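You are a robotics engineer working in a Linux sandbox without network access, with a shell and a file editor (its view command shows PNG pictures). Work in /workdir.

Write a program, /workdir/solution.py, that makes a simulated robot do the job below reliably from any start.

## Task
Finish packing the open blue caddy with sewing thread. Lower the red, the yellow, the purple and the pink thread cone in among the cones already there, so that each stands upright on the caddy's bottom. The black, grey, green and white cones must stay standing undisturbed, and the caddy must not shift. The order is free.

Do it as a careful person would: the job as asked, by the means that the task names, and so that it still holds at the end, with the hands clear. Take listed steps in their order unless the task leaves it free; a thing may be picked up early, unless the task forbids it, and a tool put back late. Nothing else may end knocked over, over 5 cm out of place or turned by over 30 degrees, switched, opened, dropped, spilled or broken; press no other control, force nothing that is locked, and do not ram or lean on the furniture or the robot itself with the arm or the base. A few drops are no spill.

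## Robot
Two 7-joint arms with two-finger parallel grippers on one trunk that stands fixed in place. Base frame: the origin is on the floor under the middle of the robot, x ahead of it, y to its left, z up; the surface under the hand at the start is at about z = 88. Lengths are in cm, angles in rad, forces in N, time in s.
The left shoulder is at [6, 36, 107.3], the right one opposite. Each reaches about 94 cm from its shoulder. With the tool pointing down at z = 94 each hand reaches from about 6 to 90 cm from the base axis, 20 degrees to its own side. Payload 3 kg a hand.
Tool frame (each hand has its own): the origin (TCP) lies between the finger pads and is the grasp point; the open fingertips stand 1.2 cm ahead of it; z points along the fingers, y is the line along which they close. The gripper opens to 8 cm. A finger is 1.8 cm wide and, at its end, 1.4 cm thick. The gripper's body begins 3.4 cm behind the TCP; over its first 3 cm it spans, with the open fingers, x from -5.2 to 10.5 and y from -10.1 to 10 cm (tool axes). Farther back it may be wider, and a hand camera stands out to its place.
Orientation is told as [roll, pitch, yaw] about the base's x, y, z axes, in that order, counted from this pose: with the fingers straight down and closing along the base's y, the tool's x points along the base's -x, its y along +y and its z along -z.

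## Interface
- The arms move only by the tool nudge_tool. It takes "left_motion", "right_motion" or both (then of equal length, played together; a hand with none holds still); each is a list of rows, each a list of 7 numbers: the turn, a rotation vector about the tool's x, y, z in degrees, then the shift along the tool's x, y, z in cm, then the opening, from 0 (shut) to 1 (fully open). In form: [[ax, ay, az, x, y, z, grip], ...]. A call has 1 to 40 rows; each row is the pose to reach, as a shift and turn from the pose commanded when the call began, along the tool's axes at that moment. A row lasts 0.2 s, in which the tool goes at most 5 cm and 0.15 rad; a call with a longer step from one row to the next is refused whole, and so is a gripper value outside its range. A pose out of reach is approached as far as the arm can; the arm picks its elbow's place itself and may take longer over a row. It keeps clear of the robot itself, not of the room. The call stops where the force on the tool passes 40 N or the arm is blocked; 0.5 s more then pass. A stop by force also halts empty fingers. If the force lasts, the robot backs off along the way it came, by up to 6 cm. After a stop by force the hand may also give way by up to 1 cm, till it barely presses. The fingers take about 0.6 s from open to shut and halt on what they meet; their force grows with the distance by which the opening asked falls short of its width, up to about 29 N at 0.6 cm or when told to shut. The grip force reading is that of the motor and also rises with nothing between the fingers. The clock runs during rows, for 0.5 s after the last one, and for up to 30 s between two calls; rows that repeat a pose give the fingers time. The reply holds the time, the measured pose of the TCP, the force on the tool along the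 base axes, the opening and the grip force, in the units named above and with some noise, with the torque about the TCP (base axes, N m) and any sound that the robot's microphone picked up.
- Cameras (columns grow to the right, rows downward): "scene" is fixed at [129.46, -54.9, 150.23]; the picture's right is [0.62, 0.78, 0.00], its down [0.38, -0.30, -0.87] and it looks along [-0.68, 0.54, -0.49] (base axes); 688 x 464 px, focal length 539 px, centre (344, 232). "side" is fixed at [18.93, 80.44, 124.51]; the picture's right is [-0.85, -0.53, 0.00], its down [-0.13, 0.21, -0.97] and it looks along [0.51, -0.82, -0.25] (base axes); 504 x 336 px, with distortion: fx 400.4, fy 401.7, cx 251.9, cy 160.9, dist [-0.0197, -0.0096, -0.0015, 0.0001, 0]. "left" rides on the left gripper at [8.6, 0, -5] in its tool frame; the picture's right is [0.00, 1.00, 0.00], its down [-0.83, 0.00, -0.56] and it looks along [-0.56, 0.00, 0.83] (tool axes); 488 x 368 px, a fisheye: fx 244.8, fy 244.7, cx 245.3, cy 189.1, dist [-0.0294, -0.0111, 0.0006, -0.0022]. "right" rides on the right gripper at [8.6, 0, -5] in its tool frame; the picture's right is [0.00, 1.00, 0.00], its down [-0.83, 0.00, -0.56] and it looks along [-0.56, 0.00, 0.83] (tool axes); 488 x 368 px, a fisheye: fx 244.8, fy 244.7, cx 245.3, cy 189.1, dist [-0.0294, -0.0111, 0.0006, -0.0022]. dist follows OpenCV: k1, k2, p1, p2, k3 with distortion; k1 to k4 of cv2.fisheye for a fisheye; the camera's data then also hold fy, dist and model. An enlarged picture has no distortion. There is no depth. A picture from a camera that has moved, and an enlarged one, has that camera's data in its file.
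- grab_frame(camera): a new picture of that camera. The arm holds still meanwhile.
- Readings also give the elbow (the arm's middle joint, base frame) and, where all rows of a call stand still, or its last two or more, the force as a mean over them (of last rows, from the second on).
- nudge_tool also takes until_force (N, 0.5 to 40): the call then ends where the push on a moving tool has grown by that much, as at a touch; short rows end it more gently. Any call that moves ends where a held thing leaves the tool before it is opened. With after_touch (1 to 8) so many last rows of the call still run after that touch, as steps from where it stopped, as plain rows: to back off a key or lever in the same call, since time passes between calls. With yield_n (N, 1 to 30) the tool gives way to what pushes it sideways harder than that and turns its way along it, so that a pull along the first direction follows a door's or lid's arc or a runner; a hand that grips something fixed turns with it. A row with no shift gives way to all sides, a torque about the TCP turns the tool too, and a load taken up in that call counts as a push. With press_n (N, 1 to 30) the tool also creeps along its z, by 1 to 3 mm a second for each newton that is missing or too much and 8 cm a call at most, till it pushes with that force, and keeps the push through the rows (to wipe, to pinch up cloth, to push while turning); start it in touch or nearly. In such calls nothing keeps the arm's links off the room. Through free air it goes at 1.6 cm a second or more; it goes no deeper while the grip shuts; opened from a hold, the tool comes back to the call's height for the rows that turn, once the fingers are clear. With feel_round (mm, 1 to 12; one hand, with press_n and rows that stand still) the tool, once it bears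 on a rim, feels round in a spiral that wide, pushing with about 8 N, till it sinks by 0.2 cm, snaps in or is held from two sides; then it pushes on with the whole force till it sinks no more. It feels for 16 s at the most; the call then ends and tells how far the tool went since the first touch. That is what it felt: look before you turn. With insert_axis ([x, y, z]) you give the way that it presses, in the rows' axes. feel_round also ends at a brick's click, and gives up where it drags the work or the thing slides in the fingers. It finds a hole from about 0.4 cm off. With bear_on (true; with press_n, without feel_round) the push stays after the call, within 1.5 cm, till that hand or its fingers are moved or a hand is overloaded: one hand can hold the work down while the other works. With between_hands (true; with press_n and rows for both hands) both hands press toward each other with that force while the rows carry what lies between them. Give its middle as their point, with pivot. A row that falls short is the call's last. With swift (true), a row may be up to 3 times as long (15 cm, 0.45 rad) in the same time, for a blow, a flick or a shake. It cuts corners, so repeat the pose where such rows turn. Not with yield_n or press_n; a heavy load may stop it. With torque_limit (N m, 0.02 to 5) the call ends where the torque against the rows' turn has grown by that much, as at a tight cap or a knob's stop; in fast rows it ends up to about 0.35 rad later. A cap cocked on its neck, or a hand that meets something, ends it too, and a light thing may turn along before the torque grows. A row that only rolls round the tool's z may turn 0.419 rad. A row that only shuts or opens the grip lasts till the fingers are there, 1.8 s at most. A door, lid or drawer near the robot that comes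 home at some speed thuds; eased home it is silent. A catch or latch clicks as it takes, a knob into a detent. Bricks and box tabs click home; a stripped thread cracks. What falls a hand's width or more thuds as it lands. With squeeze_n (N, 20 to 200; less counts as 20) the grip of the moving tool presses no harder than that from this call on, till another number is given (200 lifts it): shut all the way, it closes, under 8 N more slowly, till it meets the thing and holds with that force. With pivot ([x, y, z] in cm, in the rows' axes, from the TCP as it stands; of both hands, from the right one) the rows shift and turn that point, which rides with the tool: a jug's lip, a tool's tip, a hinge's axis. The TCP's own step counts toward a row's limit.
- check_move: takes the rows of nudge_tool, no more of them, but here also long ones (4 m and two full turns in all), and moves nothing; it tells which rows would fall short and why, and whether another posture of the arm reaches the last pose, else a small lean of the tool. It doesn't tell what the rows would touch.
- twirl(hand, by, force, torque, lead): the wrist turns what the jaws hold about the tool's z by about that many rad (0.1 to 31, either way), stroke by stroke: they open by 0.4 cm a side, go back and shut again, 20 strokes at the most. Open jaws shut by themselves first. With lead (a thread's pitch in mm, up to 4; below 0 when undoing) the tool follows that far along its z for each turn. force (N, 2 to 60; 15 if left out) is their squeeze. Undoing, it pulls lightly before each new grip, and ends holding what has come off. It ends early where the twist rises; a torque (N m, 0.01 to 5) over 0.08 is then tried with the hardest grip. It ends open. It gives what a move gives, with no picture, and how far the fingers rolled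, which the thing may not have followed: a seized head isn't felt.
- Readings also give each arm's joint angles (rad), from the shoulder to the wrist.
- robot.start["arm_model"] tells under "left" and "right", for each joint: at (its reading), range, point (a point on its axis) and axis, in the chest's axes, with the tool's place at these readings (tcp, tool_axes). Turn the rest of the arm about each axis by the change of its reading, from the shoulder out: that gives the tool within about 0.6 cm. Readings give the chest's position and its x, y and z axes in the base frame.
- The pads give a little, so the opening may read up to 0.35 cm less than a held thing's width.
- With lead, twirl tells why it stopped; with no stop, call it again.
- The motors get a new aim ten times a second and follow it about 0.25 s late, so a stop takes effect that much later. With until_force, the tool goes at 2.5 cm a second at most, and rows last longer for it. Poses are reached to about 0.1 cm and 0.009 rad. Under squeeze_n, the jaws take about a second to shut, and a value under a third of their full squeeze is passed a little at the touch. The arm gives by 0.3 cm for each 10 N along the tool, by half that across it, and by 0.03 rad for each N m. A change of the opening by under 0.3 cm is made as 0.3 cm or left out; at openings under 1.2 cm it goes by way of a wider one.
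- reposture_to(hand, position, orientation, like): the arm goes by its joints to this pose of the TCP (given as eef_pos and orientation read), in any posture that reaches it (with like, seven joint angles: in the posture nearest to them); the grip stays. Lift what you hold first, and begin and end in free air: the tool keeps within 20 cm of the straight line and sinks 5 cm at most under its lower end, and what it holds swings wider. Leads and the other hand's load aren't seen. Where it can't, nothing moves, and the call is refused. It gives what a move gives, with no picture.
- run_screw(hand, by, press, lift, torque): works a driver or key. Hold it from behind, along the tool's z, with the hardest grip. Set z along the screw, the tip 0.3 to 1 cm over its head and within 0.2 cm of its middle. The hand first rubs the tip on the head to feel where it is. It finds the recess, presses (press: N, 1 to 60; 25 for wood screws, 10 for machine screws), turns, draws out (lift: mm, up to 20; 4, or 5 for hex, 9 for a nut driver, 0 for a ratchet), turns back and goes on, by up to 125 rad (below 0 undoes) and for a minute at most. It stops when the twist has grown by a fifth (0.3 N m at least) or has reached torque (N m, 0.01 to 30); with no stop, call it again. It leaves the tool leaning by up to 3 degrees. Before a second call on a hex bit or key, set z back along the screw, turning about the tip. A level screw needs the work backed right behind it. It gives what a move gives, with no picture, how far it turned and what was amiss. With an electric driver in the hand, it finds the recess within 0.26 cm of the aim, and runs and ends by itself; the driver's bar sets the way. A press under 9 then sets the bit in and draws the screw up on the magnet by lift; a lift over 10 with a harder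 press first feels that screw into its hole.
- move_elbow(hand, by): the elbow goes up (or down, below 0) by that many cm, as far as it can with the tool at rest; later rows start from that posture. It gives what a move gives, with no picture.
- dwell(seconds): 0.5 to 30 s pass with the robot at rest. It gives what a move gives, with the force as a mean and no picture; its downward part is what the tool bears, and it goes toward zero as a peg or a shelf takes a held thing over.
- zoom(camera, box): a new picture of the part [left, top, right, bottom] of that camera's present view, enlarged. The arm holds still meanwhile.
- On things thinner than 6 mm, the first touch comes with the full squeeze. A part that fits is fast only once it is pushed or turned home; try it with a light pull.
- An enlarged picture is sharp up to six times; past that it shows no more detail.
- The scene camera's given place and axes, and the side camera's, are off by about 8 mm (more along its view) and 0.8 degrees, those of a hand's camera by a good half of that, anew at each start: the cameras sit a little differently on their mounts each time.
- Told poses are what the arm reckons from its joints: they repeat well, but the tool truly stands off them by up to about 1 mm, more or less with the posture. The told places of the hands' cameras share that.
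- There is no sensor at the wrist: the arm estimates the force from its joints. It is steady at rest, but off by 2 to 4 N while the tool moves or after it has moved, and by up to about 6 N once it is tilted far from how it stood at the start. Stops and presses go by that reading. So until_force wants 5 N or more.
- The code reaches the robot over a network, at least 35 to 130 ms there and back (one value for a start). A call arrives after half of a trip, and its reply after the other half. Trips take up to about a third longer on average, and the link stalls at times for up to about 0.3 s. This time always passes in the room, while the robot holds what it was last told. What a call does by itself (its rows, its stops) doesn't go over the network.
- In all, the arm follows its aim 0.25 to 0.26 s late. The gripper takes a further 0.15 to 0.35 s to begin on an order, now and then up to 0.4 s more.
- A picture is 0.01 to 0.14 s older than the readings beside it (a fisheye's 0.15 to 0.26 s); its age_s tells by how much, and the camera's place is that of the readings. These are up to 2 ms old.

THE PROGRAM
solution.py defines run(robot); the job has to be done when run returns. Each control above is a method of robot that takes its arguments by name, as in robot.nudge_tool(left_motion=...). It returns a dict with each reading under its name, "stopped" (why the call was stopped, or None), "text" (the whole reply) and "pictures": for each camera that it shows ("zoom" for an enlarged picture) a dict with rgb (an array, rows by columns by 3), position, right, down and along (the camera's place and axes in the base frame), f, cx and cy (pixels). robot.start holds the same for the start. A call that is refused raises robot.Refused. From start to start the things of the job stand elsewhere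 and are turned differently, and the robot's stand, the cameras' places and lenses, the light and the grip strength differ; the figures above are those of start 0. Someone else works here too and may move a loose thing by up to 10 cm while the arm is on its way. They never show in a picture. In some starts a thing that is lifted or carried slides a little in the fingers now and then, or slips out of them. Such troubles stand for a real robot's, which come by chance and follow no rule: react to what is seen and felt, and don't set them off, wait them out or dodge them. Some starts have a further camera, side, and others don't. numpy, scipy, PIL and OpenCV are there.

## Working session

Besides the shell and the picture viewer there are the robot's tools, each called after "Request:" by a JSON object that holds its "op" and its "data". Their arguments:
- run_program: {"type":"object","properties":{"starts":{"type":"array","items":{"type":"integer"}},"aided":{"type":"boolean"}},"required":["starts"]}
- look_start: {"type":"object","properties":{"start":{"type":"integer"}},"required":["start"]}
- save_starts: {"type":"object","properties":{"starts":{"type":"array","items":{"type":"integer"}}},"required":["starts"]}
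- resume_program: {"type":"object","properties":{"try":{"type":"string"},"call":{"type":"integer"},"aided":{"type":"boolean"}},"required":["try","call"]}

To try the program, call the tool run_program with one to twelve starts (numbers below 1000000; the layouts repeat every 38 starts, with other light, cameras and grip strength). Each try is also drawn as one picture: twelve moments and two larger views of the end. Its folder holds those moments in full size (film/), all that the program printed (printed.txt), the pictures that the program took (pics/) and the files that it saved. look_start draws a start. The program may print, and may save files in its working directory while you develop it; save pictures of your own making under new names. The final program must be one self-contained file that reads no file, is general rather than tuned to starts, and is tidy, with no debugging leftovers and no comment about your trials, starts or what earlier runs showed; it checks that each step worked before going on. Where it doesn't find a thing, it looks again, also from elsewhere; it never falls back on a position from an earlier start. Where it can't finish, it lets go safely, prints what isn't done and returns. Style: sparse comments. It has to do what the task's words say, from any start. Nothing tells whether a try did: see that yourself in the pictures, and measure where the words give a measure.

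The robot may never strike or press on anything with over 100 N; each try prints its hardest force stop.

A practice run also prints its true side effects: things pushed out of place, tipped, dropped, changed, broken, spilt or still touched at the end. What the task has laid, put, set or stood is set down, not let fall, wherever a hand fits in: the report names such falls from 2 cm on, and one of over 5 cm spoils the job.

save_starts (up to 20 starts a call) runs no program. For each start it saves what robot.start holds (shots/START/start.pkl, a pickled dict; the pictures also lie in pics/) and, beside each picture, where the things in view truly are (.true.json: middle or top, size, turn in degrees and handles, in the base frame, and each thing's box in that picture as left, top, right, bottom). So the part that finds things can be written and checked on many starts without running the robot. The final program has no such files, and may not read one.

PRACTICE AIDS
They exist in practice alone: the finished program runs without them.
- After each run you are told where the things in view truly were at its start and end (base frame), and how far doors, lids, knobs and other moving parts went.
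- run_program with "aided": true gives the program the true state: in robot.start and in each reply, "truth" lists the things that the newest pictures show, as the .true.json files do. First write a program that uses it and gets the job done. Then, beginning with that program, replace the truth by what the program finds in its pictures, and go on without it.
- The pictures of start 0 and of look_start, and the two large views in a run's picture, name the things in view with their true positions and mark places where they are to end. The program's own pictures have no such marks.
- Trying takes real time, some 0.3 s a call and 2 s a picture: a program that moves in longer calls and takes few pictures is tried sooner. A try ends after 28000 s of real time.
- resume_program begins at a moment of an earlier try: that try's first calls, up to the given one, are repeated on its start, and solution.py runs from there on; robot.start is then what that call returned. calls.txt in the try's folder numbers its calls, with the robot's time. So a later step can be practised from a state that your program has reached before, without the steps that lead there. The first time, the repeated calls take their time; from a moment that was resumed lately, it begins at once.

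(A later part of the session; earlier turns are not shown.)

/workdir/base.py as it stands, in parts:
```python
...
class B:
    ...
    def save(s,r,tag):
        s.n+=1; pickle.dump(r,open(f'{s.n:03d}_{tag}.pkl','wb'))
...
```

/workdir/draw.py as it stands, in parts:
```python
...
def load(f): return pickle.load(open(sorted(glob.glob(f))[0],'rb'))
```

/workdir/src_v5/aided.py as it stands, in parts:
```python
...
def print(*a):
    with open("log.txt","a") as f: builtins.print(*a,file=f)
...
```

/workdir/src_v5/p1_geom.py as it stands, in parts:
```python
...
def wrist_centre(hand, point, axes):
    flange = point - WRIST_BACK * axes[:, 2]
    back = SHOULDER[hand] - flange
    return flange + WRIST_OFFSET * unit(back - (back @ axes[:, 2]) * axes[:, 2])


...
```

```bash
cd /workdir; cat src/p4_job.py
```

```text
# ---------------------------------------------------------------- the job

class Setback(Exception):
    """A step failed with the hand empty; the job goes on from a new look."""


class Obstacle(Setback):
    """A step failed in a way that puts the whole map in doubt."""


class Impasse(Exception):
    """The job cannot go on."""


def lookouts(hand):
    """Poses from which a hand's camera sees its side of the counter. The first is where it waits."""
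    return [Pose(np.array([x, SIDE[hand] * y, LOOKOUT_HEIGHT]), SIDE[hand] * yaw, lean) for x, y, yaw, lean in
            ((52, 42, -18, 12), (66, 42, 12, 10), (50, 18, -10, -12), (48, 50, 20, -10), (68, 20, -20, 10))]


def strayed(places, seen):
    return [colour for colour, foot in places.items() if colour not in seen or apart(seen[colour], foot) > 0.6]


class Job:
    def __init__(self, robot):
        self.robot = robot
        self.arms = {hand: Arm(robot, hand) for hand in SIDE}
        self.mounts = {hand: np.zeros(6) for hand in SIDE}
        self.at_work = set(SIDE)
        self.bench = Bench(None, {}, {})
        self.spots, self.plans, self.banned = [], [], {colour: set() for colour in LOOSE}
        self.fallen, self.slipped = {}, set()
        self.seen_packed, self.first_places, self.disturbed = set(), {}, set()

    # ------------------------------------------------------------ getting about

    def look(self, arm):
        return View(self.robot.grab_frame(camera=arm.hand)["pictures"][arm.hand], self.mounts[arm.hand])

    def travel(self, arm, pose):
        """Move the empty hand high over the counter; True if it got there, if need be from a fresh posture."""
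        arm.rise()
        if not arm.move(*pose):
            return True
        arm.reposture(lookouts(arm.hand)[0])
        return not arm.move(*pose)

    def park(self, but=None):
        for hand in sorted(self.at_work - {but}):
            if not self.travel(self.arms[hand], lookouts(hand)[0]):
                raise Impasse(f"the {hand} arm cannot get out of the way")
            self.arms[hand].raise_elbow()
        self.at_work &= {but}

    def take_turn(self, hand):
        """The hand's arm, raised and open, with the other one out of its way."""
        self.park(but=hand)
        self.at_work.add(hand)
        arm = self.arms[hand]
        arm.rise()
        if arm.grip < 1:
            arm.set_opening(FULL_OPENING)
        return arm

    def look_at(self, hand, spot, turn=165, lean=-30, back=0):
        """A view of a spot, by default from straight above it."""
        arm = self.take_turn(hand)
        yaw = bearing(spot - SHOULDER[hand]) - SIDE[hand] * turn
        camera = at_height(spot, LOOKOUT_HEIGHT - 2 * (back > 0)) - back * heading(yaw)
        self.travel(arm, Pose(camera - tool_axes(yaw, lean) @ HAND_CAMERA, yaw, lean))
        return self.look(arm)

    def look_into_caddy(self, first="left"):
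        for hand in sorted(SIDE, key=lambda hand: hand != first):
            yield self.look_at(hand, self.bench.caddy.centre)
            yield self.look_at(hand, self.bench.caddy.centre, 140, -25, 3)

    def look_around(self, first):
        """Ever new views of the counter, beginning with the given hand's side."""
        for hand in sorted(SIDE, key=lambda hand: hand != first):
            for lookout in lookouts(hand):
                arm = self.take_turn(hand)
                self.travel(arm, lookout)
                yield self.look(arm)
        for camera in ("scene", "side"):
            if camera in self.robot.start["pictures"]:
                yield View(self.robot.grab_frame(camera=camera)["pictures"][camera])

    # ------------------------------------------------------------ finding things

    def survey(self):
        """Map the counter and learn how the hands' cameras sit on their mounts."""
        self.park()
        views = [(hand, self.look(arm)) for hand, arm in self.arms.items()]
        self.spots = [spot for hand, view in views for spot in bare_spots(view, hand)]
        box = self.find_caddy([view for _, view in views])
        overhead = []
        for hand in sorted(SIDE, key=lambda hand: hand not in self.at_work):
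            overhead.append(self.look_at(hand, box.origin))
            views.append((hand, overhead[-1]))
            views += [(hand, self.look_at(hand, box.origin, turn, 0, 14)) for turn in (85, 0)]
        things, rough = {"blue": box}, Caddy(box)
        for colour in LOOSE:
            sightings = [(seen.match / np.linalg.norm(seen.origin - view.position), seen)
                         for _, view in views for seen in standing_cones(view, colour, rough)]
            if sightings:
                things[colour] = max(sightings, key=lambda pair: pair[0])[1]
        self.mounts = calibrate(views, things)
        known, self.fallen = self.bench.places(), {}
        self.bench = Bench(Caddy(things.pop("blue")), {}, {colour: seen.origin for colour, seen in things.items()})
        for view in chain(overhead, self.look_into_caddy()):
            contents = self.contents(view, known)
            if all(colour in contents for colour in FIXED):
                break
        else:
            raise Impasse("the cones that belong in the caddy are not all seen standing")
        self.bench.fixed = {colour: contents[colour] for colour in FIXED}
        self.first_places = self.first_places or self.bench.fixed
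        self.note(contents)
        for colour in LOOSE:
            if colour not in self.bench.cones:
                self.find_cone(colour, self.look_around("left"))

    def find_caddy(self, views):
        turns = [turned(angle) for angle in range(0, 180, 30)]
        for view in chain(views, self.look_around("left")):
            for seen in search(view, BOX, "blue", TABLE, turns, ON_COUNTER)[:1]:
                if seen.match < 0.25 or max(apart(seen.origin, shoulder) for shoulder in SHOULDER.values()) > 105:
                    continue
                above = self.look_at(nearer_hand(seen.origin), seen.origin)
                for box in search(above, BOX, "blue", TABLE, turns, ON_COUNTER)[:1]:
                    free = fit(above, BOX, "blue", box.origin, box.axes, ANYHOW)
                    if free.match > 0.65 and abs(free.origin[2] - TABLE) < 3:
                        return box
        raise Impasse("the caddy was not found")

    def find_cone(self, colour, views):
        self.fallen.pop(colour, None)
        for view, find in ((view, find) for view in views for find in (standing_cones, lying_cones)):
            for seen in find(view, colour, self.bench.caddy):
                middle = at_height(seen.origin + CONE_HEIGHT / 2 * seen.axes[:, 2], TABLE)
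                if all(apart(middle, foot) > 4 for foot in self.bench.feet(without=colour)):
                    self.bench.cones[colour] = middle
                    if find is lying_cones:
                        self.fallen[colour] = seen
                    return

    def contents(self, view, known):
        """The cones in the caddy. Placing them by its rim in the same picture cancels the camera's error."""
        caddy = self.bench.caddy
        box = fit(view, BOX, "blue", at_height(caddy.centre, TABLE), caddy.axes, ON_COUNTER, 1.0)
        pictured = Caddy(box) if box.match > 0.5 and apart(box.origin, caddy.centre) < 0.5 else caddy
        found = cones_in_caddy(view, pictured, known)
        return {colour: caddy.world(pictured.local(foot)) for colour, foot in found.items()}

    def note(self, contents):
        self.seen_packed = set(LOOSE) & set(contents)
        self.bench.cones.update({colour: contents[colour] for colour in sorted(self.seen_packed)})
        self.disturbed = set(strayed(self.first_places, contents))

    def inspect(self, hand):
        """Look into the caddy, from more sides if need be; True if all that should be there is in its place."""
        for view in self.look_into_caddy(hand):
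            contents = self.contents(view, self.bench.places())
            if not strayed(self.bench.fixed, contents) and set(filter(self.bench.packed, LOOSE)) <= set(contents):
                self.note(contents)
                return True
        return False

    def trace(self, hand, colour):
        """See where a cone has got to; if it or the caddy's contents are amiss, map everything anew."""
        if not self.bench.packed(colour):
            last = self.bench.cones.pop(colour)
            self.find_cone(colour, (self.look_at(hand, last, *pose) for pose in ((0, 0, 14), (85, 0, 14), ())))
        if not self.inspect(hand) or colour not in self.bench.cones:
            self.survey()

    # ------------------------------------------------------------ moving a cone

    def grasp(self, arm, plan):
        """Come down round the cone in stages, with a look after each, and shut the fingers."""
        foot, hold = self.bench.cones[plan.colour], (CONE_HEIGHT - plan.depth) * UP
        pick, place = Pose(foot + hold, plan.pick.yaw, plan.lean), Pose(plan.goal + hold, plan.place.yaw, plan.lean)
        if not (self.travel(arm, raised(pick)) and arm.reaches(pick, place)):
            self.banned[plan.colour].add((plan.hand, plan.lean))
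            arm.reposture(lookouts(arm.hand)[0])
            raise Setback("the arm cannot take that posture")
        if plan.pick.opening < FULL_OPENING:
            arm.set_opening(plan.pick.opening)
        clear = CADDY_FLOOR + CONE_HEIGHT + 1.0 + hand_extent(arm.axes, -UP)
        for height in np.linspace(clear, pick.point[2], 4):
            if arm.move(at_height(foot, height), step=2, until_force=10 if height == clear else 8):
                raise Obstacle("the hand met something on its way down")
            if not self.bench.packed(plan.colour):
                foot = self.confirm(arm, plan.colour, foot, UPRIGHT, STANDING, 0.9).origin
                self.bench.cones[plan.colour] = foot
        arm.move(foot + hold, step=0.5)
        self.shut(arm, widest=5.6)

    def confirm(self, arm, colour, origin, axes, freedom, tolerance):
        seen = fit(self.look(arm), THREAD, colour, origin, axes, freedom, 1.5)
        if seen.match < 0.45 or apart(seen.origin, origin) > tolerance:
            raise Setback("the cone is not where it was")
        return seen

    def shut(self, arm, widest):
        opening = arm.opening
        arm.set_opening(0)
        if not 3.6 < arm.opening < widest:
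            arm.release(min(opening, FULL_OPENING))
            raise Setback("the fingers did not close on the thread")

    def carry(self, arm, colour, *pose, **options):
        stopped = arm.move(*pose, **options)
        if "left the tool" in (stopped or "") or arm.opening < 1.8:
            self.bench.cones[colour] = at_height(arm.point, TABLE)
            self.slipped.add(colour)
            arm.set_opening(max(arm.opening, RELEASE_OPENING))
            self.robot.dwell(seconds=1.5)
            raise Setback("the cone slipped out")
        return stopped

    def hang(self, arm, plan):
        """Where the held cone would stand, from the grasp point, and by how much it is tilted."""
        drop = (CONE_HEIGHT - plan.depth) * UP
        seen = fit(self.look(arm), THREAD, plan.colour, arm.point - drop, UPRIGHT, ANYHOW[:5], 1.5)
        if seen.match < 0.45:
            return -drop, 0.0
        aside = at_height(seen.origin + 4 * seen.axes[:, 2] - arm.point, 0)
        aside = unit(aside) * max(0, np.linalg.norm(aside) - 0.2)
        return at_height(aside, seen.origin[2] - arm.point[2]), float(np.degrees(np.arccos(seen.axes[2, 2])))

    def set_down(self, arm, plan, goal, stance, most_tilt):
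        """Take the held cone over the goal, lower it till it stands and let go. False if it cannot stand there."""
        self.carry(arm, plan.colour, at_height(arm.aim_point, CARRY), step=1.5)
        offset, tilt = self.hang(arm, plan)
        height = max(CARRY, CADDY_FLOOR + CONE_HEIGHT + 2.3 - offset[2])
        if tilt > most_tilt:
            return False
        self.carry(arm, plan.colour, at_height(arm.aim_point, height), step=1.5)
        if self.carry(arm, plan.colour, at_height(goal, height), stance.yaw, step=2.5):
            return False
        offset, tilt = self.hang(arm, plan)
        rest, opening = goal - offset, arm.opening
        if tilt > most_tilt:
            return False
        self.carry(arm, plan.colour, at_height(rest, height), step=1)
        for _ in range(3):
            if not self.carry(arm, plan.colour, rest + 2 * UP, step=1, until_force=10):
                break
        for _ in range(3):
            if arm.point[2] > rest[2] + 4:
                break
            self.carry(arm, plan.colour, rest - UP, step=0.25, until_force=6)
            slide = max(0, opening - arm.opening) / TAPER
            if arm.point[2] < rest[2] + slide + 0.7:
                arm.release(stance.opening)
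                arm.rise(step=1.5)
                self.bench.cones[plan.colour] = goal
                self.slipped.discard(plan.colour)
                return True
        return False

    def transfer(self, plan):
        arm = self.take_turn(plan.hand)
        self.grasp(arm, plan)
        if not self.set_down(arm, plan, plan.goal, plan.place, most_tilt=7):
            if not self.set_down(arm, plan, self.bench.cones[plan.colour], plan.pick, most_tilt=180):
                raise Impasse("a cone could not be set down")
            raise Obstacle("the cone had to be put back")

    def rescue(self, plan):
        """Pick up a fallen cone and set it on a bare spot."""
        arm, seen = self.take_turn(plan.hand), self.fallen[plan.colour]
        arm.set_opening(plan.opening)
        if not self.travel(arm, raised(plan.pick)) or arm.move(plan.pick.point + 7 * UP, step=2, until_force=10):
            raise Obstacle("the hand met something on its way down")
        close = self.confirm(arm, plan.colour, seen.origin, seen.axes, ANYHOW, 2.0)
        point = close.origin + close.axes[:, 2] * ((plan.pick.point - seen.origin) @ seen.axes[:, 2])
        if arm.move(at_height(point, max(point[2], plan.pick.point[2])), step=1, until_force=8):
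            raise Obstacle("the hand met something on its way down")
        self.shut(arm, widest=plan.opening - 1)
        self.carry(arm, plan.colour, *raised(plan.pick), step=1.5)
        self.carry(arm, plan.colour, *raised(plan.place), step=2.5)
        self.carry(arm, plan.colour, plan.place.point + 3 * UP, step=1, until_force=10)
        self.carry(arm, plan.colour, plan.place.point - 1.5 * UP, step=0.15, until_force=6)
        arm.release(plan.opening)
        arm.rise(step=1.5)
        self.bench.cones[plan.colour] = plan.goal
        self.banned[plan.colour].clear()

    # ------------------------------------------------------------ the whole

    def next_move(self, todo):
        for colour in filter(self.fallen.get, todo):
            for plan in plan_rescues(self.bench, colour, self.fallen[colour], self.spots):
                if (plan.hand, plan.lean) in self.banned[colour]:
                    continue
                if self.take_turn(plan.hand).reaches(plan.pick, plan.place):
                    return self.rescue, plan
        self.plans = plan_job(self.bench, todo, self.spots, self.banned, self.plans)
        for plan in self.plans:
            if plan.pick and plan.colour not in self.fallen:
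                return self.transfer, plan
        raise Impasse("no grasp fits")

    def pack(self):
        """Move cone after cone; one that has slipped into the caddy is taken again and set down properly."""
        self.survey()
        tries = Counter()
        while todo := [colour for colour in self.bench.cones
                       if (colour in self.slipped or not self.bench.packed(colour)) and tries[colour] < MOST_TRIES]:
            move, plan = self.next_move(todo)
            tries[plan.colour] += 1
            try:
                move(plan)
            except Obstacle as obstacle:
                print(f"{plan.colour}: {obstacle}; looking at everything again")
                self.banned[plan.colour].add((plan.hand, plan.lean))
                self.survey()
                continue
            except Setback as setback:
                print(f"{plan.colour}: {setback}; looking for it again")
            self.trace(plan.hand, plan.colour)

    def stand_clear(self):
        for arm in self.arms.values():
            if arm.grip == 0:
                arm.move(at_height(arm.aim_point, TABLE + 8), step=0.4, until_force=8)
                arm.set_opening(RELEASE_OPENING)
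        self.park()


def run(robot):
    job = Job(robot)
    for step in (job.pack, job.stand_clear):
        try:
            step()
        except (Impasse, robot.Refused) as reason:
            print(f"Stopped: {reason}")
    left_out = [colour for colour in LOOSE if colour not in job.seen_packed]
    print(f"Not packed: {', '.join(left_out)}" if left_out else "All four cones stand in the caddy.")
    if job.disturbed:
        print(f"No longer seen in its place: {', '.join(sorted(job.disturbed))}")
```

```bash
cd /workdir; cat > solution.py <<'E'
import numpy as np
def run(robot):
    print(robot.start["text"])
    r = robot.dwell(seconds=1.0)
    print(r["text"])
E
echo ok
```

```text
ok
```

Request:
{"op": "resume_program", "data": {"try": "027_start115", "call": 44}}

```text
start 115: the program ran to its end; ended at 106 s after 1 calls; force stops 0; side effects: thread cone is still touched; picture: runs/028_start115/film.png
truly, at the start (base frame, cm): thread cone middle [63.3, 28.8, 93.7], turned 92.0 degrees; room caddy top [67.7, -2.0, 88.3], turned -90.0 degrees; thread cone middle [89.5, 20.0, 93.7], turned -53.0 degrees; thread cone middle [72.6, -27.2, 93.7], turned -101.0 degrees; thread cone middle [96.3, -29.0, 93.7], turned -173.0 degrees; thread cone middle [74.2, 8.5, 94.1], turned 180.0 degrees; thread cone middle [74.2, -12.5, 94.1], turned 180.0 degrees; thread cone middle [61.2, 8.5, 94.1], turned 180.0 degrees; thread cone middle [61.2, -12.5, 94.1], turned 180.0 degrees; room caddy middle [67.7, -2.0, 93.0], turned -90.0 degrees; film sleeve middle [80.0, 45.0, 88.0], its own corners [[90.0, 58.0, 88.0], [70.0, 58.0, 88.0], [70.0, 32.0, 88.0], [90.0, 32.0, 88.0]], 100% lying open; laundry list pad middle [73.0, -48.0,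 88.4], turned -86.0 degrees
truly, at the end (base frame, cm): thread cone middle [63.3, 28.8, 93.7], turned 92.0 degrees; thread cone middle [89.5, 20.0, 93.7], turned -53.0 degrees; thread cone middle [72.6, -27.2, 93.7], turned -101.0 degrees; thread cone middle [96.2, -22.9, 93.7], turned -173.0 degrees; thread cone middle [74.2, 8.5, 94.1], turned 180.0 degrees; thread cone middle [74.1, -12.6, 94.2], turned 180.0 degrees; thread cone middle [61.2, 8.5, 94.1], turned 180.0 degrees; thread cone middle [61.2, -12.5, 94.1], turned 180.0 degrees; folded hand towel middle [118.6, -25.9, 94.1], turned -88.0 degrees; folded hand towel middle [118.5, -25.8, 90.0], turned -88.0 degrees; folded hand towel middle [117.4, 2.0, 94.1], turned -88.0 degrees; folded hand towel middle [118.5, 2.1, 98.2], turned -89.0 degrees; folded hand towel middle [117.6, 2.2, 90.0], turned -92.0 degrees; room caddy middle [67.7, -2.0, 93.0], turned -90.0 degrees; laundry list pad middle [73.0, -48.0, 88.4], turned -86.0 degrees; ticket printer middle [115.0, -56.0, 93.5], turned -90.0 degrees
truly, parts that move: ticket printer print key slides from 0 (shut) to 3 (open) mm: -0 at the start, -0 to -0 on the way, -0 at the end; ticket printer power switch turns from 0 (shut) to 24 (open) degrees: -0 at the start, -0 to -0 on the way, -0 at the end; ticket printer lid turns from 0 (shut) to 95 (open) degrees: -0 at the start, -0 to -0 on the way, -0 at the end
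time: 104.6
left_eef_pos: [52.03, 42.04, 123.94]
left_orientation: [-0.004, -0.208, -0.314]
left_contact_force: [1.1, 0.7, -0.1]
left_ft_torque: [-0.05, 0.02, -0.22]
left_opening: 8.0
left_gripper_force: 0.0
left_joint angles: [0.148, -0.431, -0.255, 2.119, -0.023, 1.251, -0.403]
left_elbow: [0.39, 38.91, 139.3]
right_eef_pos: [95.99, -22.55, 99.27]
right_orientation: [0.028, -0.805, -0.398]
right_contact_force: [-3.0, -1.7, -1.8]
right_ft_torque: [0.05, -0.45, 0.24]
right_opening: 8.0
right_gripper_force: 0.1
right_joint angles: [0.417, 1.199, -0.55, 0.738, 0.01, 0.602, 0.754]
right_elbow: [36.99, -27.02, 112.19]
right joints allow a turn about the tool's z of: [1.396, -4.538]
the right forearm leant on something, up to 46 N
chest position: [-0.01, 0.01, 107.3]
chest axes: [[1.0, 0.0, 0.0], [0.0, 1.0, -0.0001], [0.0, 0.0001, 1.0]]
hardest press of base, trunk or arm so far: 45 N
stops so far: 1
stopped in row 5 (right hand): the arm was blocked (forearm on something outside); the commanded pose is now the measured one
time: 106.2
left_eef_pos: [52.01, 42.03, 123.97]
left_orientation: [-0.004, -0.208, -0.314]
left_contact_force: [0.8, 0.9, -0.3]
left_mean force: [0.86, 0.9, -0.34]
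left_ft_torque: [-0.03, -0.04, -0.19]
left_opening: 8.0
left_gripper_force: 0.2
left_joint angles: [0.148, -0.431, -0.255, 2.119, -0.023, 1.251, -0.403]
left_elbow: [0.39, 38.91, 139.3]
right_eef_pos: [95.98, -22.55, 99.29]
right_orientation: [0.028, -0.806, -0.398]
right_contact_force: [-3.1, -1.5, -1.6]
right_mean force: [-3.14, -1.57, -1.55]
right_ft_torque: [0.01, -0.48, 0.26]
right_opening: 8.0
right_gripper_force: 0.1
right_joint angles: [0.417, 1.199, -0.552, 0.738, 0.009, 0.6, 0.754]
right_elbow: [36.99, -27.02, 112.19]
the right forearm leant on something, up to 8 N
chest position: [-0.02, 0.01, 107.3]
chest axes: [[1.0, 0.0, 0.0001], [0.0, 1.0, -0.0001], [-0.0001, 0.0001, 1.0]]
hardest press of base, trunk or arm so far: 45 N
stops so far: 1
```

```bash
cd /workdir; ./mk.sh; md5sum solution.py sol_v5.py; cat kin.py; cat src/dev.py; cat ev.sh; ls src; grep -l "leant" runs/*/log.txt runs/*/printed.txt 2>/dev/null; ls runs | wc -l; ls runs/*/log.txt | wc -l
```

```text
1098 solution.py
3f84b1c1b1bec638502ab94979fc66b8  solution.py
3f84b1c1b1bec638502ab94979fc66b8  sol_v5.py
import numpy as np, pickle, json, glob
from scipy.spatial.transform import Rotation as Rot
def truth(s):
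    th={}
    for f in glob.glob(f'shots/{s}/pics/*.true.json'):
        for t in json.load(open(f))['things']:
            if 'centre' in t: th[(t['name'],tuple(t['centre']))]=t
    return list(th.values())


# ---- development wrapper
import builtins, pickle, time as _t
def print(*a):
    with open('log.txt','a') as f: builtins.print(*a,file=f)
np.set_printoptions(suppress=True,precision=2,linewidth=200)
_run=run; _N=[0]
def _wrap(cls,name,after):
    f=getattr(cls,name)
    def g(self,*a,**k):
        r=f(self,*a,**k); after(self,r,*a,**k); return r
    setattr(cls,name,g)
def _cone(reply,p):
    T=[t for t in reply.get('truth',[]) if t['name']=='thread cone']
    if not T: return ''
    t=min(T,key=lambda t:apart(t['centre'],p)); return f"rel{np.array(t['centre'])-p} cone{t['centre']} tilt{t['tilt']}"
def _look(self,arm):
    r=self.robot.grab_frame(camera=arm.hand); _N[0]+=1
    import inspect as I
    tag=I.stack()[1].function+'_'+I.stack()[2].function
    pickle.dump(dict(pic=r['pictures'][arm.hand],truth=r.get('truth',[]),hand=arm.hand,tag=tag,point=arm.point,axes=arm.axes,opening=arm.opening,mount=self.mounts[arm.hand]),open(f"{_N[0]:03d}_{tag.replace('<','').replace('>','')}.pkl",'wb'))
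    print(f'   look {_N[0]} {tag}')
    return View(r['pictures'][arm.hand],self.mounts[arm.hand])
Job.look=_look
_wrap(Arm,'play',lambda s,r,poses,**k: print(f"  {s.reply['time']:.1f} {s.hand[0]} tcp{s.point} err{np.linalg.norm(s.point-poses[-1][0]):.2f} y{s.angles[0]:.0f} l{s.angles[1]:.0f} r{s.angles[2]:.0f} op{s.opening} f{s.reply[s.hand+'_contact_force']} {_cone(s.reply,s.point) if s.point[2]<116 else ''} {(r or '')[:90]} J{np.array(s.reply[s.hand+'_joint angles'])}"))
_wrap(Arm,'reposture',lambda s,r,p: print('REPOSTURE',s.hand,s.point,np.array(s.reply[s.hand+'_joint angles']),s.reply['stopped']))
_wrap(Job,'hang',lambda s,r,*a: print('   HANG',r[0],round(r[1],1)))
_wrap(Job,'note',lambda s,r,c: print('   INSPECT',s.disturbed,[(a,b[:2]) for a,b in c.items()]))
_wrap(Job,'survey',lambda s,r: print('   SURVEY',s.mounts,s.bench.caddy.centre,bearing(s.bench.caddy.axes[:,0]),s.bench.fixed,s.bench.cones))
_pn=plan_job
def plan_job(*a):
    W=_pn(*a); p=W[0]; print('PLAN',p.hand,p.colour,a[0].cones[p.colour],p.goal,f'score{p.score:.2f} lean{p.lean} depth{p.depth}',p.pick and (round(p.pick.yaw),p.pick.opening,round(p.place.yaw),p.place.opening)); return W
_fit=fit
def fit(*a):
    import inspect as I
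    r=_fit(*a); c=I.currentframe().f_back.f_code.co_name
    if c in('confirm','hang','contents','find_caddy'): print(f'   fit {c} {a[2]} {r.origin} moved{apart(r.origin,a[3]):.2f} m{r.match:.2f}')
    return r
def run(robot):
    cm=robot.check_move
    def check(**k):
        r=cm(**k); print('   CHECK',r['text'][:400].replace('\n',' ')); return r
    try: robot.check_move=check
    except Exception as e: print(e)
    _run(robot)
_rescue=Job.rescue
def _r(self,p):
    s=self.fallen[p.colour]; print('RESCUE',p.hand,p.colour,s.origin,round(bearing(s.axes[:,2])),'pick',round(p.pick.yaw),p.pick.lean,p.pick.roll,p.opening,'place',p.place.point,round(p.place.yaw),p.place.lean); return _rescue(self,p)
Job.rescue=_r
#!/bin/bash
for d in runs/$1_start*; do echo "== $d"; grep -E "looking for|looking at|PUSH|RESCUE|REPOST|fell short|Stopped|Not packed|All four|o longer|left the|Trace|Error" $d/log.txt | sed 's/; looking for it again//; s/stopped in row/row/; s/; the commanded.*//' | cut -c1-${2:-200} | uniq -c; done
aided.py
dev.py
exp1.py
exp2.py
exp3.py
exp4.py
p1_geom.py
p2_vision.py
p3_arm.py
p4_job.py
topple.py
runs/028_start115/printed.txt
92
69
```

View /workdir/runs/028_start115/film.png

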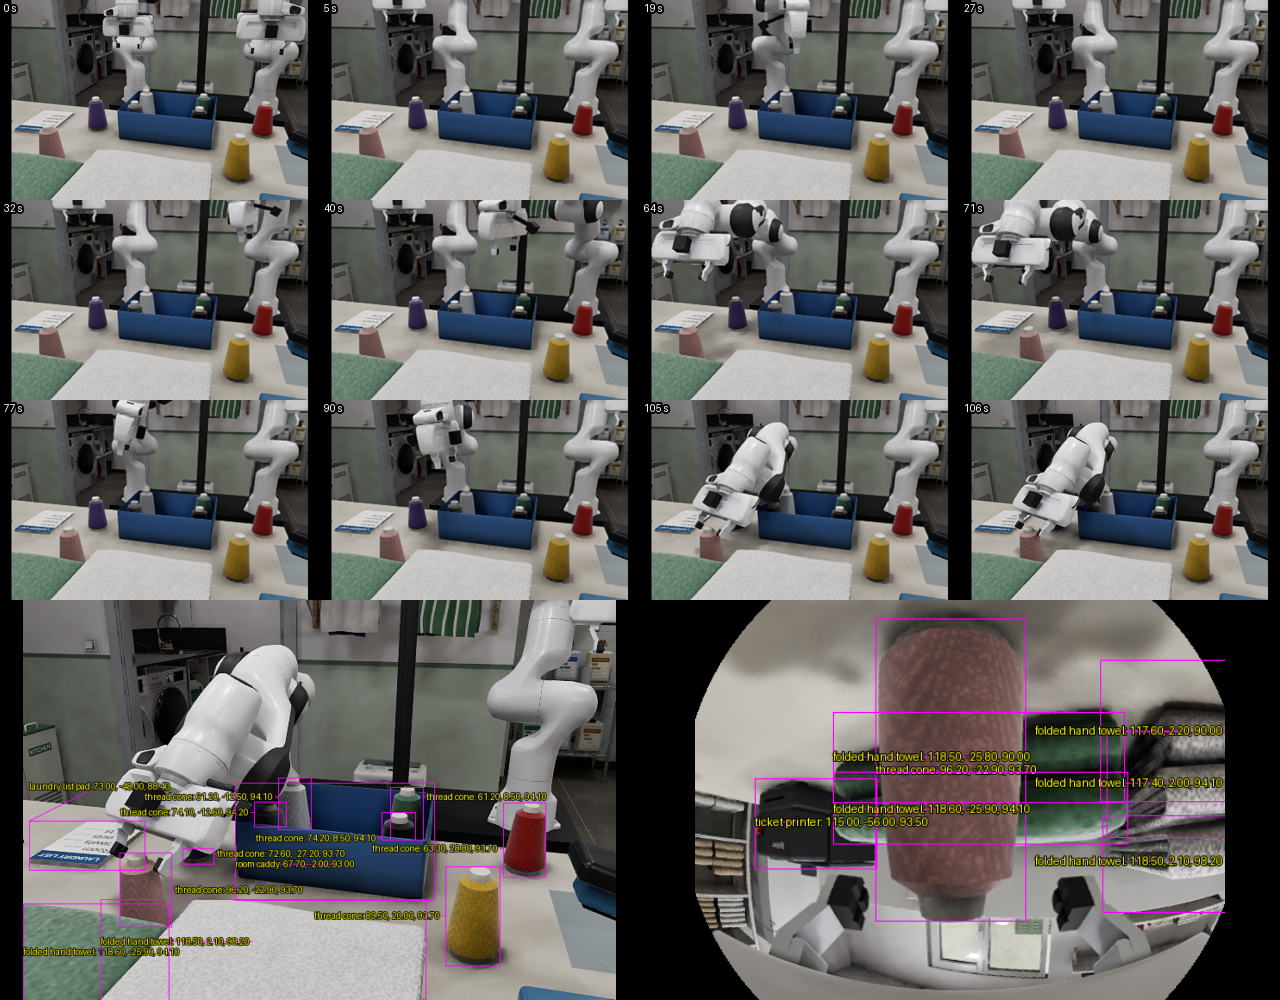

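```bash
cd /workdir; ls shots | head -50 | tr '\n' ' '; cat > fk.py <<'E'
import numpy as np, pickle
from scipy.spatial.transform import Rotation as Rot
S=pickle.load(open('shots/0/start.pkl','rb'))
AM=S['arm_model']
CH=np.array([0,0,107.3])
def fk(hand,q):
    m=AM[hand]; J=m['joints']
    R=np.eye(3); t=np.zeros(3); pts=[]; axs=[]
    for j,a in zip(J,q):
        p=R@np.array(j['point'])+t; ax=R@np.array(j['axis'])
        pts.append(p+CH); axs.append(ax)
        Q=Rot.from_rotvec(ax*(a-j['at'])).as_matrix()
        R=Q@R; t=Q@(t-p)+p
    tcp=R@np.array(m['tcp'])+t+CH
    return np.array(pts),np.array(axs),tcp,R@np.array(m['tool_axes']).T
if __name__=='__main__':
    np.set_printoptions(suppress=True,precision=2)
    import pprint; pprint.pprint(AM,width=200)
    p,a,t,R=fk('right',[0.417, 1.199, -0.55, 0.738, 0.01, 0.602, 0.754])
    print(p,a,t,R,sep='\n')
E
python3 fk.py
```

```text
0 1 10 11 12 13 14 15 16 17 18 19 2 20 21 22 23 24 25 26 27 28 29 3 30 31 32 33 34 35 36 37 38 39 4 5 6 7 8 9 {'left': {'at': [0.13753, -0.29426, 0.14416, 2.26718, 0.04573, 1.16815, 0.25429],
          'axis': [[0.0, 0.0, -1.0], [0.137, 0.9906, 0.0], [0.2873, -0.0397, -0.957], [0.2718, 0.9615, 0.0417], [-0.8889, 0.2342, 0.3937], [0.2546, 0.967, -0.0004], [0.0021, -0.0001, 1.0]],
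          'point': [[6.0, 36.0, 0.0], [6.0, 36.0, 0.0], [-3.08, 37.26, 30.24], [4.5, 35.01, 32.61], [41.67, 24.83, 25.07], [41.67, 24.83, 25.07], [50.16, 22.59, 14.35]],
          'range': [[-2.86234, 2.86234], [-1.72788, 1.72788], [-2.86234, 2.86234], [0.10472, 3.03687], [-2.86234, 2.86234], [-0.57596, 3.12414], [-3.64774, 2.07694]],
          'slides': [False, False, False, False, False, False, False],
          'tcp': [50.14, 22.59, 4.35],
          'tool_axes': [[-1.0, 0.0032, 0.0021], [0.0032, 1.0, 0.0001], [-0.0021, 0.0001, -1.0]]},
 'right': {'at': [0.02705, -0.21468, 0.07802, 2.23891, 0.01885, 1.11631, 0.09425],
           'axis': [[0.0, 0.0, 1.0], [-0.0271, 0.9996, 0.0], [-0.2129, -0.0058, 0.9771], [-0.1031, 0.9945, -0.0166], [0.8946, 0.0854, -0.4387], [-0.0948, 0.9955, 0.0004], [0.0003, 0.0004, -1.0]],
           'point': [[6.0, -36.0, 0.0], [6.0, -36.0, 0.0], [-0.73, -36.18, 30.88], [7.29, -35.32, 32.63], [45.23, -31.55, 23.19], [45.23, -31.55, 23.19], [53.99, -30.71, 12.5]],
           'range': [[-2.86234, 2.86234], [-1.72788, 1.72788], [-2.86234, 2.86234], [0.10472, 3.03687], [-2.86234, 2.86234], [-0.57596, 3.12414], [-3.64774, 2.07694]],
           'slides': [False, False, False, False, False, False, False],
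           'tcp': [54.0, -30.71, 2.5],
           'tool_axes': [[-1.0, -0.0008, -0.0003], [-0.0008, 1.0, 0.0004], [0.0003, 0.0004, -1.0]]}}Traceback (most recent call last):
  File "/workdir/fk.py", line 19, in <module>
    p,a,t,R=fk('right',[0.417, 1.199, -0.55, 0.738, 0.01, 0.602, 0.754])
            ~~^^^^^^^^^^^^^^^^^^^^^^^^^^^^^^^^^^^^^^^^^^^^^^^^^^^^^^^^^^
  File "/workdir/fk.py", line 7, in fk
    m=AM[hand]; J=m['joints']
                  ~^^^^^^^^^^
KeyError: 'joints'
```

```bash
cd /workdir; cat > fk.py <<'E'
import numpy as np, pickle
from scipy.spatial.transform import Rotation as Rot
S=pickle.load(open('shots/0/start.pkl','rb'))
AM=S['arm_model']
CH=np.array([0,0,107.3])
def fk(hand,q):
    m=AM[hand]
    R=np.eye(3); t=np.zeros(3); pts=[]; axs=[]
    for at,pt,axis,a in zip(m['at'],m['point'],m['axis'],q):
        p=R@np.array(pt)+t; ax=R@np.array(axis)
        pts.append(p+CH); axs.append(ax)
        Q=Rot.from_rotvec(ax*(a-at)).as_matrix()
        R=Q@R; t=Q@(t-p)+p
    tcp=R@np.array(m['tcp'])+t+CH
    return np.array(pts),np.array(axs),tcp,R@np.array(m['tool_axes']).T
if __name__=='__main__':
    np.set_printoptions(suppress=True,precision=2)
    p,a,t,R=fk('right',[0.417, 1.199, -0.55, 0.738, 0.01, 0.602, 0.754])
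    print(p,a,t,R,sep='\n')
    import solution as s
    print('model wrist',s.wrist_centre('right',t,R))
    top=np.array([74.2,-12.5,99.9])
    z5=a[4]; y5=a[5]; x5=np.cross(y5,z5)
    d=top-p[4]; print('cone top in link5',d@x5,d@y5,d@z5, 'radial',np.hypot(d@x5,d@z5))
E
python3 fk.py; head -30 runs/0*_start81/log.txt | cut -c1-220 | head -60
```

```text
[[  6.   -36.   107.3 ]
 [  6.   -36.   107.3 ]
 [ 32.92 -24.07 118.78]
 [ 37.   -26.98 112.23]
 [ 75.7  -21.13 108.88]
 [ 75.7  -21.13 108.88]
 [ 89.23 -19.95 106.22]]
[[ 0.    0.    1.  ]
 [-0.41  0.91  0.  ]
 [ 0.85  0.38  0.36]
 [-0.17  0.86 -0.49]
 [ 0.96  0.04 -0.27]
 [-0.17  0.86 -0.48]
 [ 0.68 -0.25 -0.69]]
[ 95.99 -22.47  99.29]
[[-0.64  0.37  0.68]
 [ 0.27  0.93 -0.25]
 [-0.72  0.02 -0.69]]
model wrist [ 75.7  -21.16 108.9 ]
cone top in link5 3.462604225173303 11.988597833618465 1.3054333745879607 radial 3.700511358674112
==> runs/020_start81/log.txt <==
  2.8 l tcp[ 51.98  42.02 124.02] err0.03 y-18 l12 op7.99 f[0.4, -2.4, -0.1]   J[ 0.13 -0.43 -0.24  2.12 -0.02  1.25 -0.41]
  5.0 r tcp[ 51.95 -42.   123.96] err0.06 y18 l12 op7.99 f[-0.4, 0.3, 1.9]   J[ 0.03 -0.43 -0.15  2.13  0.02  1.25 -0.44]
   look 1 survey_g
   look 2 survey_g
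  6.7 r tcp[ 51.96 -41.98 123.95] err0.05 y18 l12 op7.99 f[-0.6, 0.0, 2.0]   J[ 0.03 -0.43 -0.15  2.13  0.02  1.25 -0.44]
  10.5 r tcp[ 65.95 -22.86 119.68] err0.04 y103 l-9 op7.99 f[-2.7, 1.2, 1.8]   J[ 0.28  0.17 -0.02  1.53 -0.15  1.45 -1.51]
  14.3 r tcp[ 79.93  -3.7  115.43] err0.11 y188 l-30 op7.99 f[-0.1, 1.5, 2.1] rel[ -1.53  -8.8  -21.33] cone[78.4, -12.5, 94.1] tilt0  J[ 0.28  0.57  0.23  1.23 -0.36  0.87 -2.67]
   look 3 look_at_find_caddy
   fit find_caddy blue [84.88 -2.02 87.05] moved0.68 m0.96
  16.2 r tcp[ 79.55  -3.22 115.39] err0.09 y188 l-30 op7.99 f[-1.1, 1.0, -0.5] rel[ -1.15  -9.28 -21.29] cone[78.4, -12.5, 94.1] tilt0  J[ 0.28  0.56  0.23  1.24 -0.36  0.87 -2.67]
   look 4 look_at_survey
  20.2 r tcp[ 75.15 -11.64 117.04] err0.05 y108 l0 op7.99 f[-0.6, 1.4, 2.8]   J[ 0.29  0.74  0.1   0.72 -0.07  1.69 -1.53]
   look 5 look_at_survey
  24.2 r tcp[ 73.41  -7.34 116.97] err0.06 y23 l0 op7.99 f[-1.0, 0.9, 1.8]   J[ 0.43  0.73 -0.07  0.74  0.04  1.68 -0.02]
   look 6 look_at_survey
  27.9 r tcp[ 52.   -41.99 123.99] err0.01 y18 l12 op7.99 f[-1.9, 2.3, -0.1]   J[ 0.24 -0.45 -0.33  2.12 -0.06  1.25 -0.37]
  28.8 l tcp[ 52.    42.01 124.  ] err0.01 y-18 l12 op7.99 f[0.7, -1.1, 1.1]   J[ 0.13 -0.43 -0.24  2.12 -0.02  1.25 -0.41]
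  32.6 l tcp[ 65.85  20.18 119.71] err0.03 y-105 l-9 op7.99 f[0.5, -0.5, -0.3]   J[ 0.4   0.19 -0.1   1.51 -0.14  1.45 -1.51]
  36.4 l tcp[ 79.63  -1.66 115.39] err0.05 y-191 l-30 op7.99 f[0.5, -2.2, 0.3] rel[ -1.23  10.16 -21.29] cone[78.4, 8.5, 94.1] tilt0  J[ 0.39  0.66  0.17  1.07 -0.32  0.93 -2.71]
   look 7 look_at_survey
  40.4 l tcp[ 73.64   7.78 117.05] err0.05 y-111 l0 op7.99 f[0.4, -1.6, 0.4]   J[ 0.37  0.73  0.05  0.73 -0.03  1.68 -1.53]
   look 8 look_at_survey
  44.3 l tcp[ 71.74   3.66 117.  ] err0.05 y-26 l0 op7.99 f[0.8, -0.2, 0.9]   J[ 0.51  0.73 -0.11  0.74  0.07  1.68 -0.02]
   look 9 look_at_survey
   fit contents blue [84.9  -2.05 88.  ] moved0.04 m0.96
   INSPECT set() [('grey', array([ 91.41, -12.48])), ('green', array([78.43,  8.56])), ('white', array([ 78.21, -12.59])), ('black', array([91.48,  8.52]))]
   SURVEY {'left': array([ 0.5 ,  0.03, -0.55, -0.06,  0.21, -0.22]), 'right': array([ 0.09,  0.09, -0.9 ,  0.08, -0.12, -0.04])} [84.9  -2.01 88.4 ] 179.80112607037145 {'black': array([91.48,  8.52, 88.4 ]), 'grey': arr
PLAN right purple [ 60.6  -24.59  88.  ] [89.9  -2.44 88.4 ] score0.43 lean40 depth2.4 (12, 8.0, 2, 6.6)
  61.7 l tcp[ 52.12  42.02 124.03] err0.13 y-18 l12 op7.99 f[1.1, -1.9, 0.3]   J[ 0.36 -0.46 -0.42  2.12 -0.11  1.26 -0.34]
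  64.3 r tcp[ 60.63 -24.54 112.54] err0.07 y12 l40 op7.99 f[-0.2, -0.1, 1.0] rel[  0.17  -0.06 -18.84] cone[60.8, -24.6, 93.7] tilt0  J[ 0.27 -0.24 -0.07  2.48 -0.05  0.2   0.04]

==> runs/021_start81/log.txt <==
  365.9 l tcp[ 52.02  41.97 124.03] err0.05 y-18 l12 r0 op7.97 f[1.9, -1.1, -1.0]   J[ 0.18 -0.44 -0.28  2.12 -0.04  1.25 -0.39]
  367.4 r tcp[ 52.   -42.   124.04] err0.04 y18 l12 r0 op7.99 f[-0.1, 1.0, 3.3]   J[-0.32 -0.42  0.12  2.12  0.16  1.26 -0.55]
   look 1 survey_g
   look 2 survey_g
  368.8 r tcp[ 52.   -42.   124.04] err0.03 y18 l12 r0 op7.99 f[0.0, 1.1, 3.3]   J[-0.32 -0.42  0.12  2.12  0.16  1.26 -0.55]
  372.6 r tcp[ 66.01 -22.87 119.63] err0.06 y103 l-9 r0 op7.99 f[-1.0, 1.5, 2.6]   J[-0.02  0.18  0.32  1.54 -0.22  1.45 -1.47]
  376.4 r tcp[ 80.04  -3.79 115.34] err0.05 y188 l-30 r0 op7.99 f[-1.6, 1.1, 1.1] rel[  4.56  -4.51 -21.24] cone[84.6, -8.3, 94.1] tilt0  J[ 0.09  0.62  0.51  1.21 -0.57  0.92 -2.58]
   look 3 look_at_find_caddy
   fit find_caddy blue [84.88 -2.03 87.11] moved0.65 m0.96
  378.3 r tcp[ 79.68  -3.28 115.39] err0.05 y188 l-30 r0 op7.99 f[-1.7, -0.4, 1.4] rel[  4.92  -5.02 -21.29] cone[84.6, -8.3, 94.1] tilt0  J[ 0.09  0.61  0.52  1.22 -0.57  0.92 -2.58]
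   look 4 look_at_survey
  382.2 r tcp[ 75.15 -11.63 117.02] err0.03 y108 l0 r0 op7.99 f[-1.1, 1.8, 2.6]   J[ 0.18  0.76  0.36  0.71 -0.25  1.7  -1.47]
   look 5 look_at_survey
  386.2 r tcp[ 73.45  -7.33 117.01] err0.03 y23 l0 r0 op7.99 f[0.8, 2.1, 1.7]   J[ 0.32  0.73  0.18  0.73 -0.12  1.68  0.04]
   look 6 look_at_survey
  389.9 r tcp[ 51.95 -41.98 123.97] err0.06 y18 l12 r0 op7.99 f[-1.7, 1.1, 3.5]   J[-0.11 -0.42 -0.05  2.12  0.08  1.25 -0.48]
  390.8 l tcp[ 52.03  41.98 124.03] err0.04 y-18 l12 r0 op7.97 f[-0.1, -2.4, 0.7]   J[ 0.18 -0.44 -0.28  2.12 -0.04  1.25 -0.39]
  394.6 l tcp[ 65.87  20.13 119.67] err0.06 y-105 l-9 r0 op7.97 f[1.0, -1.5, -1.9]   J[ 0.44  0.19 -0.15  1.51 -0.13  1.45 -1.52]
  398.4 l tcp[ 79.73  -1.63 115.41] err0.06 y-191 l-30 r0 op7.97 f[0.8, -3.1, 0.7] rel[  5.07   5.33 -21.31] cone[84.8, 3.7, 94.1] tilt0  J[ 0.45  0.67  0.07  1.06 -0.24  0.93 -2.74]
   look 7 look_at_survey
  402.4 l tcp[ 73.64   7.76 116.98] err0.05 y-111 l0 r0 op7.97 f[0.5, 0.0, -0.5]   J[ 0.41  0.72 -0.04  0.76  0.03  1.66 -1.56]
   look 8 look_at_survey
  406.3 l tcp[ 71.81   3.61 117.06] err0.09 y-26 l0 r0 op7.97 f[0.2, -0.9, -0.1]   J[ 0.55  0.74 -0.19  0.72  0.13  1.69 -0.04]
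   look 9 look_at_survey
   fit contents blue [84.87 -2.06 88.  ] moved0.02 m0.77
   INSPECT set() [('grey', array([ 91.34, -12.63])), ('pink', array([89.88, -2.57])), ('green', array([78.39,  8.58])), ('white', array([ 78.29, -12.57])), ('purple', array([84.46, -8.25])), ('black', array([91.44,  8.52
  414.5 l tcp[ 51.96  42.01 124.  ] err0.04 y-18 l12 r0 op7.97 f[1.1, -1.5, 0.4]   J[ 0.43 -0.48 -0.47  2.12 -0.15  1.27 -0.3 ]
```

```bash
cd /workdir; for d in runs/027_start*; do echo $d; ls $d/film | tr '\n' ' '; echo; done | head -30; ls -d runs/* | tr '\n' ' '
```

```text
runs/027_start114
00_0s.png 01_16s.png 02_40s.png 03_68s.png 04_86s.png 05_104s.png 06_129s.png 07_156s.png 08_187s.png 09_211s.png 10_250s.png 11_295s.png 
runs/027_start115
00_0s.png 01_19s.png 02_40s.png 03_77s.png 04_105s.png 05_130s.png 06_165s.png 07_195s.png 08_233s.png 09_293s.png 10_347s.png 11_408s.png 
runs/027_start116
00_0s.png 01_19s.png 02_49s.png 03_76s.png 04_103s.png 05_128s.png 06_164s.png 07_199s.png 08_256s.png 09_305s.png 10_379s.png 11_437s.png 
runs/027_start117
00_0s.png 01_19s.png 02_41s.png 03_72s.png 04_89s.png 05_106s.png 06_124s.png 07_147s.png 08_181s.png 09_217s.png 10_255s.png 11_297s.png 
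runs/027_start118
00_0s.png 01_19s.png 02_40s.png 03_73s.png 04_91s.png 05_111s.png 06_128s.png 07_152s.png 08_182s.png 09_215s.png 10_255s.png 11_297s.png 
runs/027_start119
00_0s.png 01_23s.png 02_45s.png 03_75s.png 04_94s.png 05_113s.png 06_136s.png 07_166s.png 08_203s.png 09_254s.png 10_301s.png 11_334s.png 
runs/027_start120
00_0s.png 01_19s.png 02_39s.png 03_78s.png 04_95s.png 05_113s.png 06_135s.png 07_161s.png 08_192s.png 09_247s.png 10_294s.png 11_332s.png 
runs/027_start121
00_0s.png 01_20s.png 02_43s.png 03_74s.png 04_94s.png 05_113s.png 06_126s.png 07_151s.png 08_182s.png 09_215s.png 10_256s.png 11_304s.png 
runs/027_start122
00_0s.png 01_21s.png 02_41s.png 03_68s.png 04_89s.png 05_109s.png 06_124s.png 07_149s.png 08_177s.png 09_210s.png 10_252s.png 11_295s.png 
runs/027_start123
00_0s.png 01_18s.png 02_39s.png 03_71s.png 04_88s.png 05_106s.png 06_119s.png 07_146s.png 08_174s.png 09_207s.png 10_244s.png 11_288s.png 
runs/027_start124
00_0s.png 01_17s.png 02_39s.png 03_66s.png 04_84s.png 05_100s.png 06_136s.png 07_164s.png 08_194s.png 09_232s.png 10_271s.png 11_302s.png 
runs/027_start125
00_0s.png 01_19s.png 02_39s.png 03_71s.png 04_93s.png 05_114s.png 06_128s.png 07_157s.png 08_186s.png 09_226s.png 10_267s.png 11_314s.png 
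runs/003_start1 runs/004_start6 runs/005_start20 runs/006_start2 runs/006_start6 runs/007_start11 runs/007_start13 runs/007_start27 runs/007_start28 runs/008_start32 runs/009_start32 runs/010_start41 runs/010_start42 runs/010_start43 runs/010_start45 runs/010_start46 runs/010_start47 runs/010_start48 runs/010_start50 runs/011_start41 runs/011_start52 runs/011_start53 runs/011_start54 runs/011_start55 runs/011_start56 runs/011_start57 runs/011_start59 runs/011_start60 runs/011_start61 runs/011_start62 runs/011_start63 runs/012_start61 runs/013_start61 runs/014_start61 runs/015_start52 runs/016_start64 runs/016_start65 runs/016_start66 runs/016_start67 runs/016_start68 runs/016_start69 runs/016_start70 runs/016_start71 runs/016_start72 runs/016_start73 runs/016_start74 runs/016_start75 runs/017_start69 runs/017_start72 runs/017_start74 runs/018_start68 runs/018_start69 runs/018_start72 runs/018_start74 runs/019_start66 runs/019_start67 runs/019_start71 runs/019_start72 runs/019_start73 runs/019_start75 runs/020_start76 runs/020_start77 runs/020_start78 runs/020_start79 runs/020_start80 runs/020_start81 runs/021_start81 runs/022_start66 runs/022_start67 runs/022_start69 runs/022_start72 runs/022_start73 runs/022_start75 runs/023_start72 runs/024_start75 runs/025_start72 runs/026_start67 runs/026_start73 runs/026_start77 runs/027_start114 runs/027_start115 runs/027_start116 runs/027_start117 runs/027_start118 runs/027_start119 runs/027_start120 runs/027_start121 runs/027_start122 runs/027_start123 runs/027_start124 runs/027_start125 runs/028_start115 
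```

```bash
cd /workdir; cat > t30.py <<'E'
import numpy as np, pickle, cv2
from fk import *
import solution as s
out=[]
for st in (0,1,2,3,4,5):
    S=pickle.load(open(f'shots/{st}/start.pkl','rb'))
    for cam in ('scene',):
        pic=S['pictures'][cam]; im=cv2.resize(pic['rgb'][:,:,::-1].copy(),None,fx=1,fy=1)
        print(st,im.shape,pic['position'])
        out.append(cv2.resize(im,(688,464)))
cv2.imwrite('v/arms.png',np.vstack([np.hstack(out[:3]),np.hstack(out[3:])]))
E
python3 t30.py; python3 - <<'E'
from PIL import Image
import glob
fs=['runs/027_start%d/film/%s'%(n,f) for n in (114,117,121,123) for f in sorted(__import__('os').listdir(f'runs/027_start{n}/film'))[3:9]]
m=Image.new('RGB',(6*320,4*200))
for i,f in enumerate(fs): m.paste(Image.open(f).resize((320,200)),((i%6)*320,(i//6)*200))
m.save('/workdir/v/films.png')
E
```

```text
0 (464, 688, 3) [129.46 -54.9  150.23]
1 (464, 688, 3) [  45.98 -113.55  144.95]
2 (464, 688, 3) [ 73.31 -56.31 165.08]
3 (464, 688, 3) [ 84.93 -95.08 179.25]
4 (464, 688, 3) [ 99.88 133.5  184.76]
5 (464, 688, 3) [110.69 103.78 167.8 ]
```

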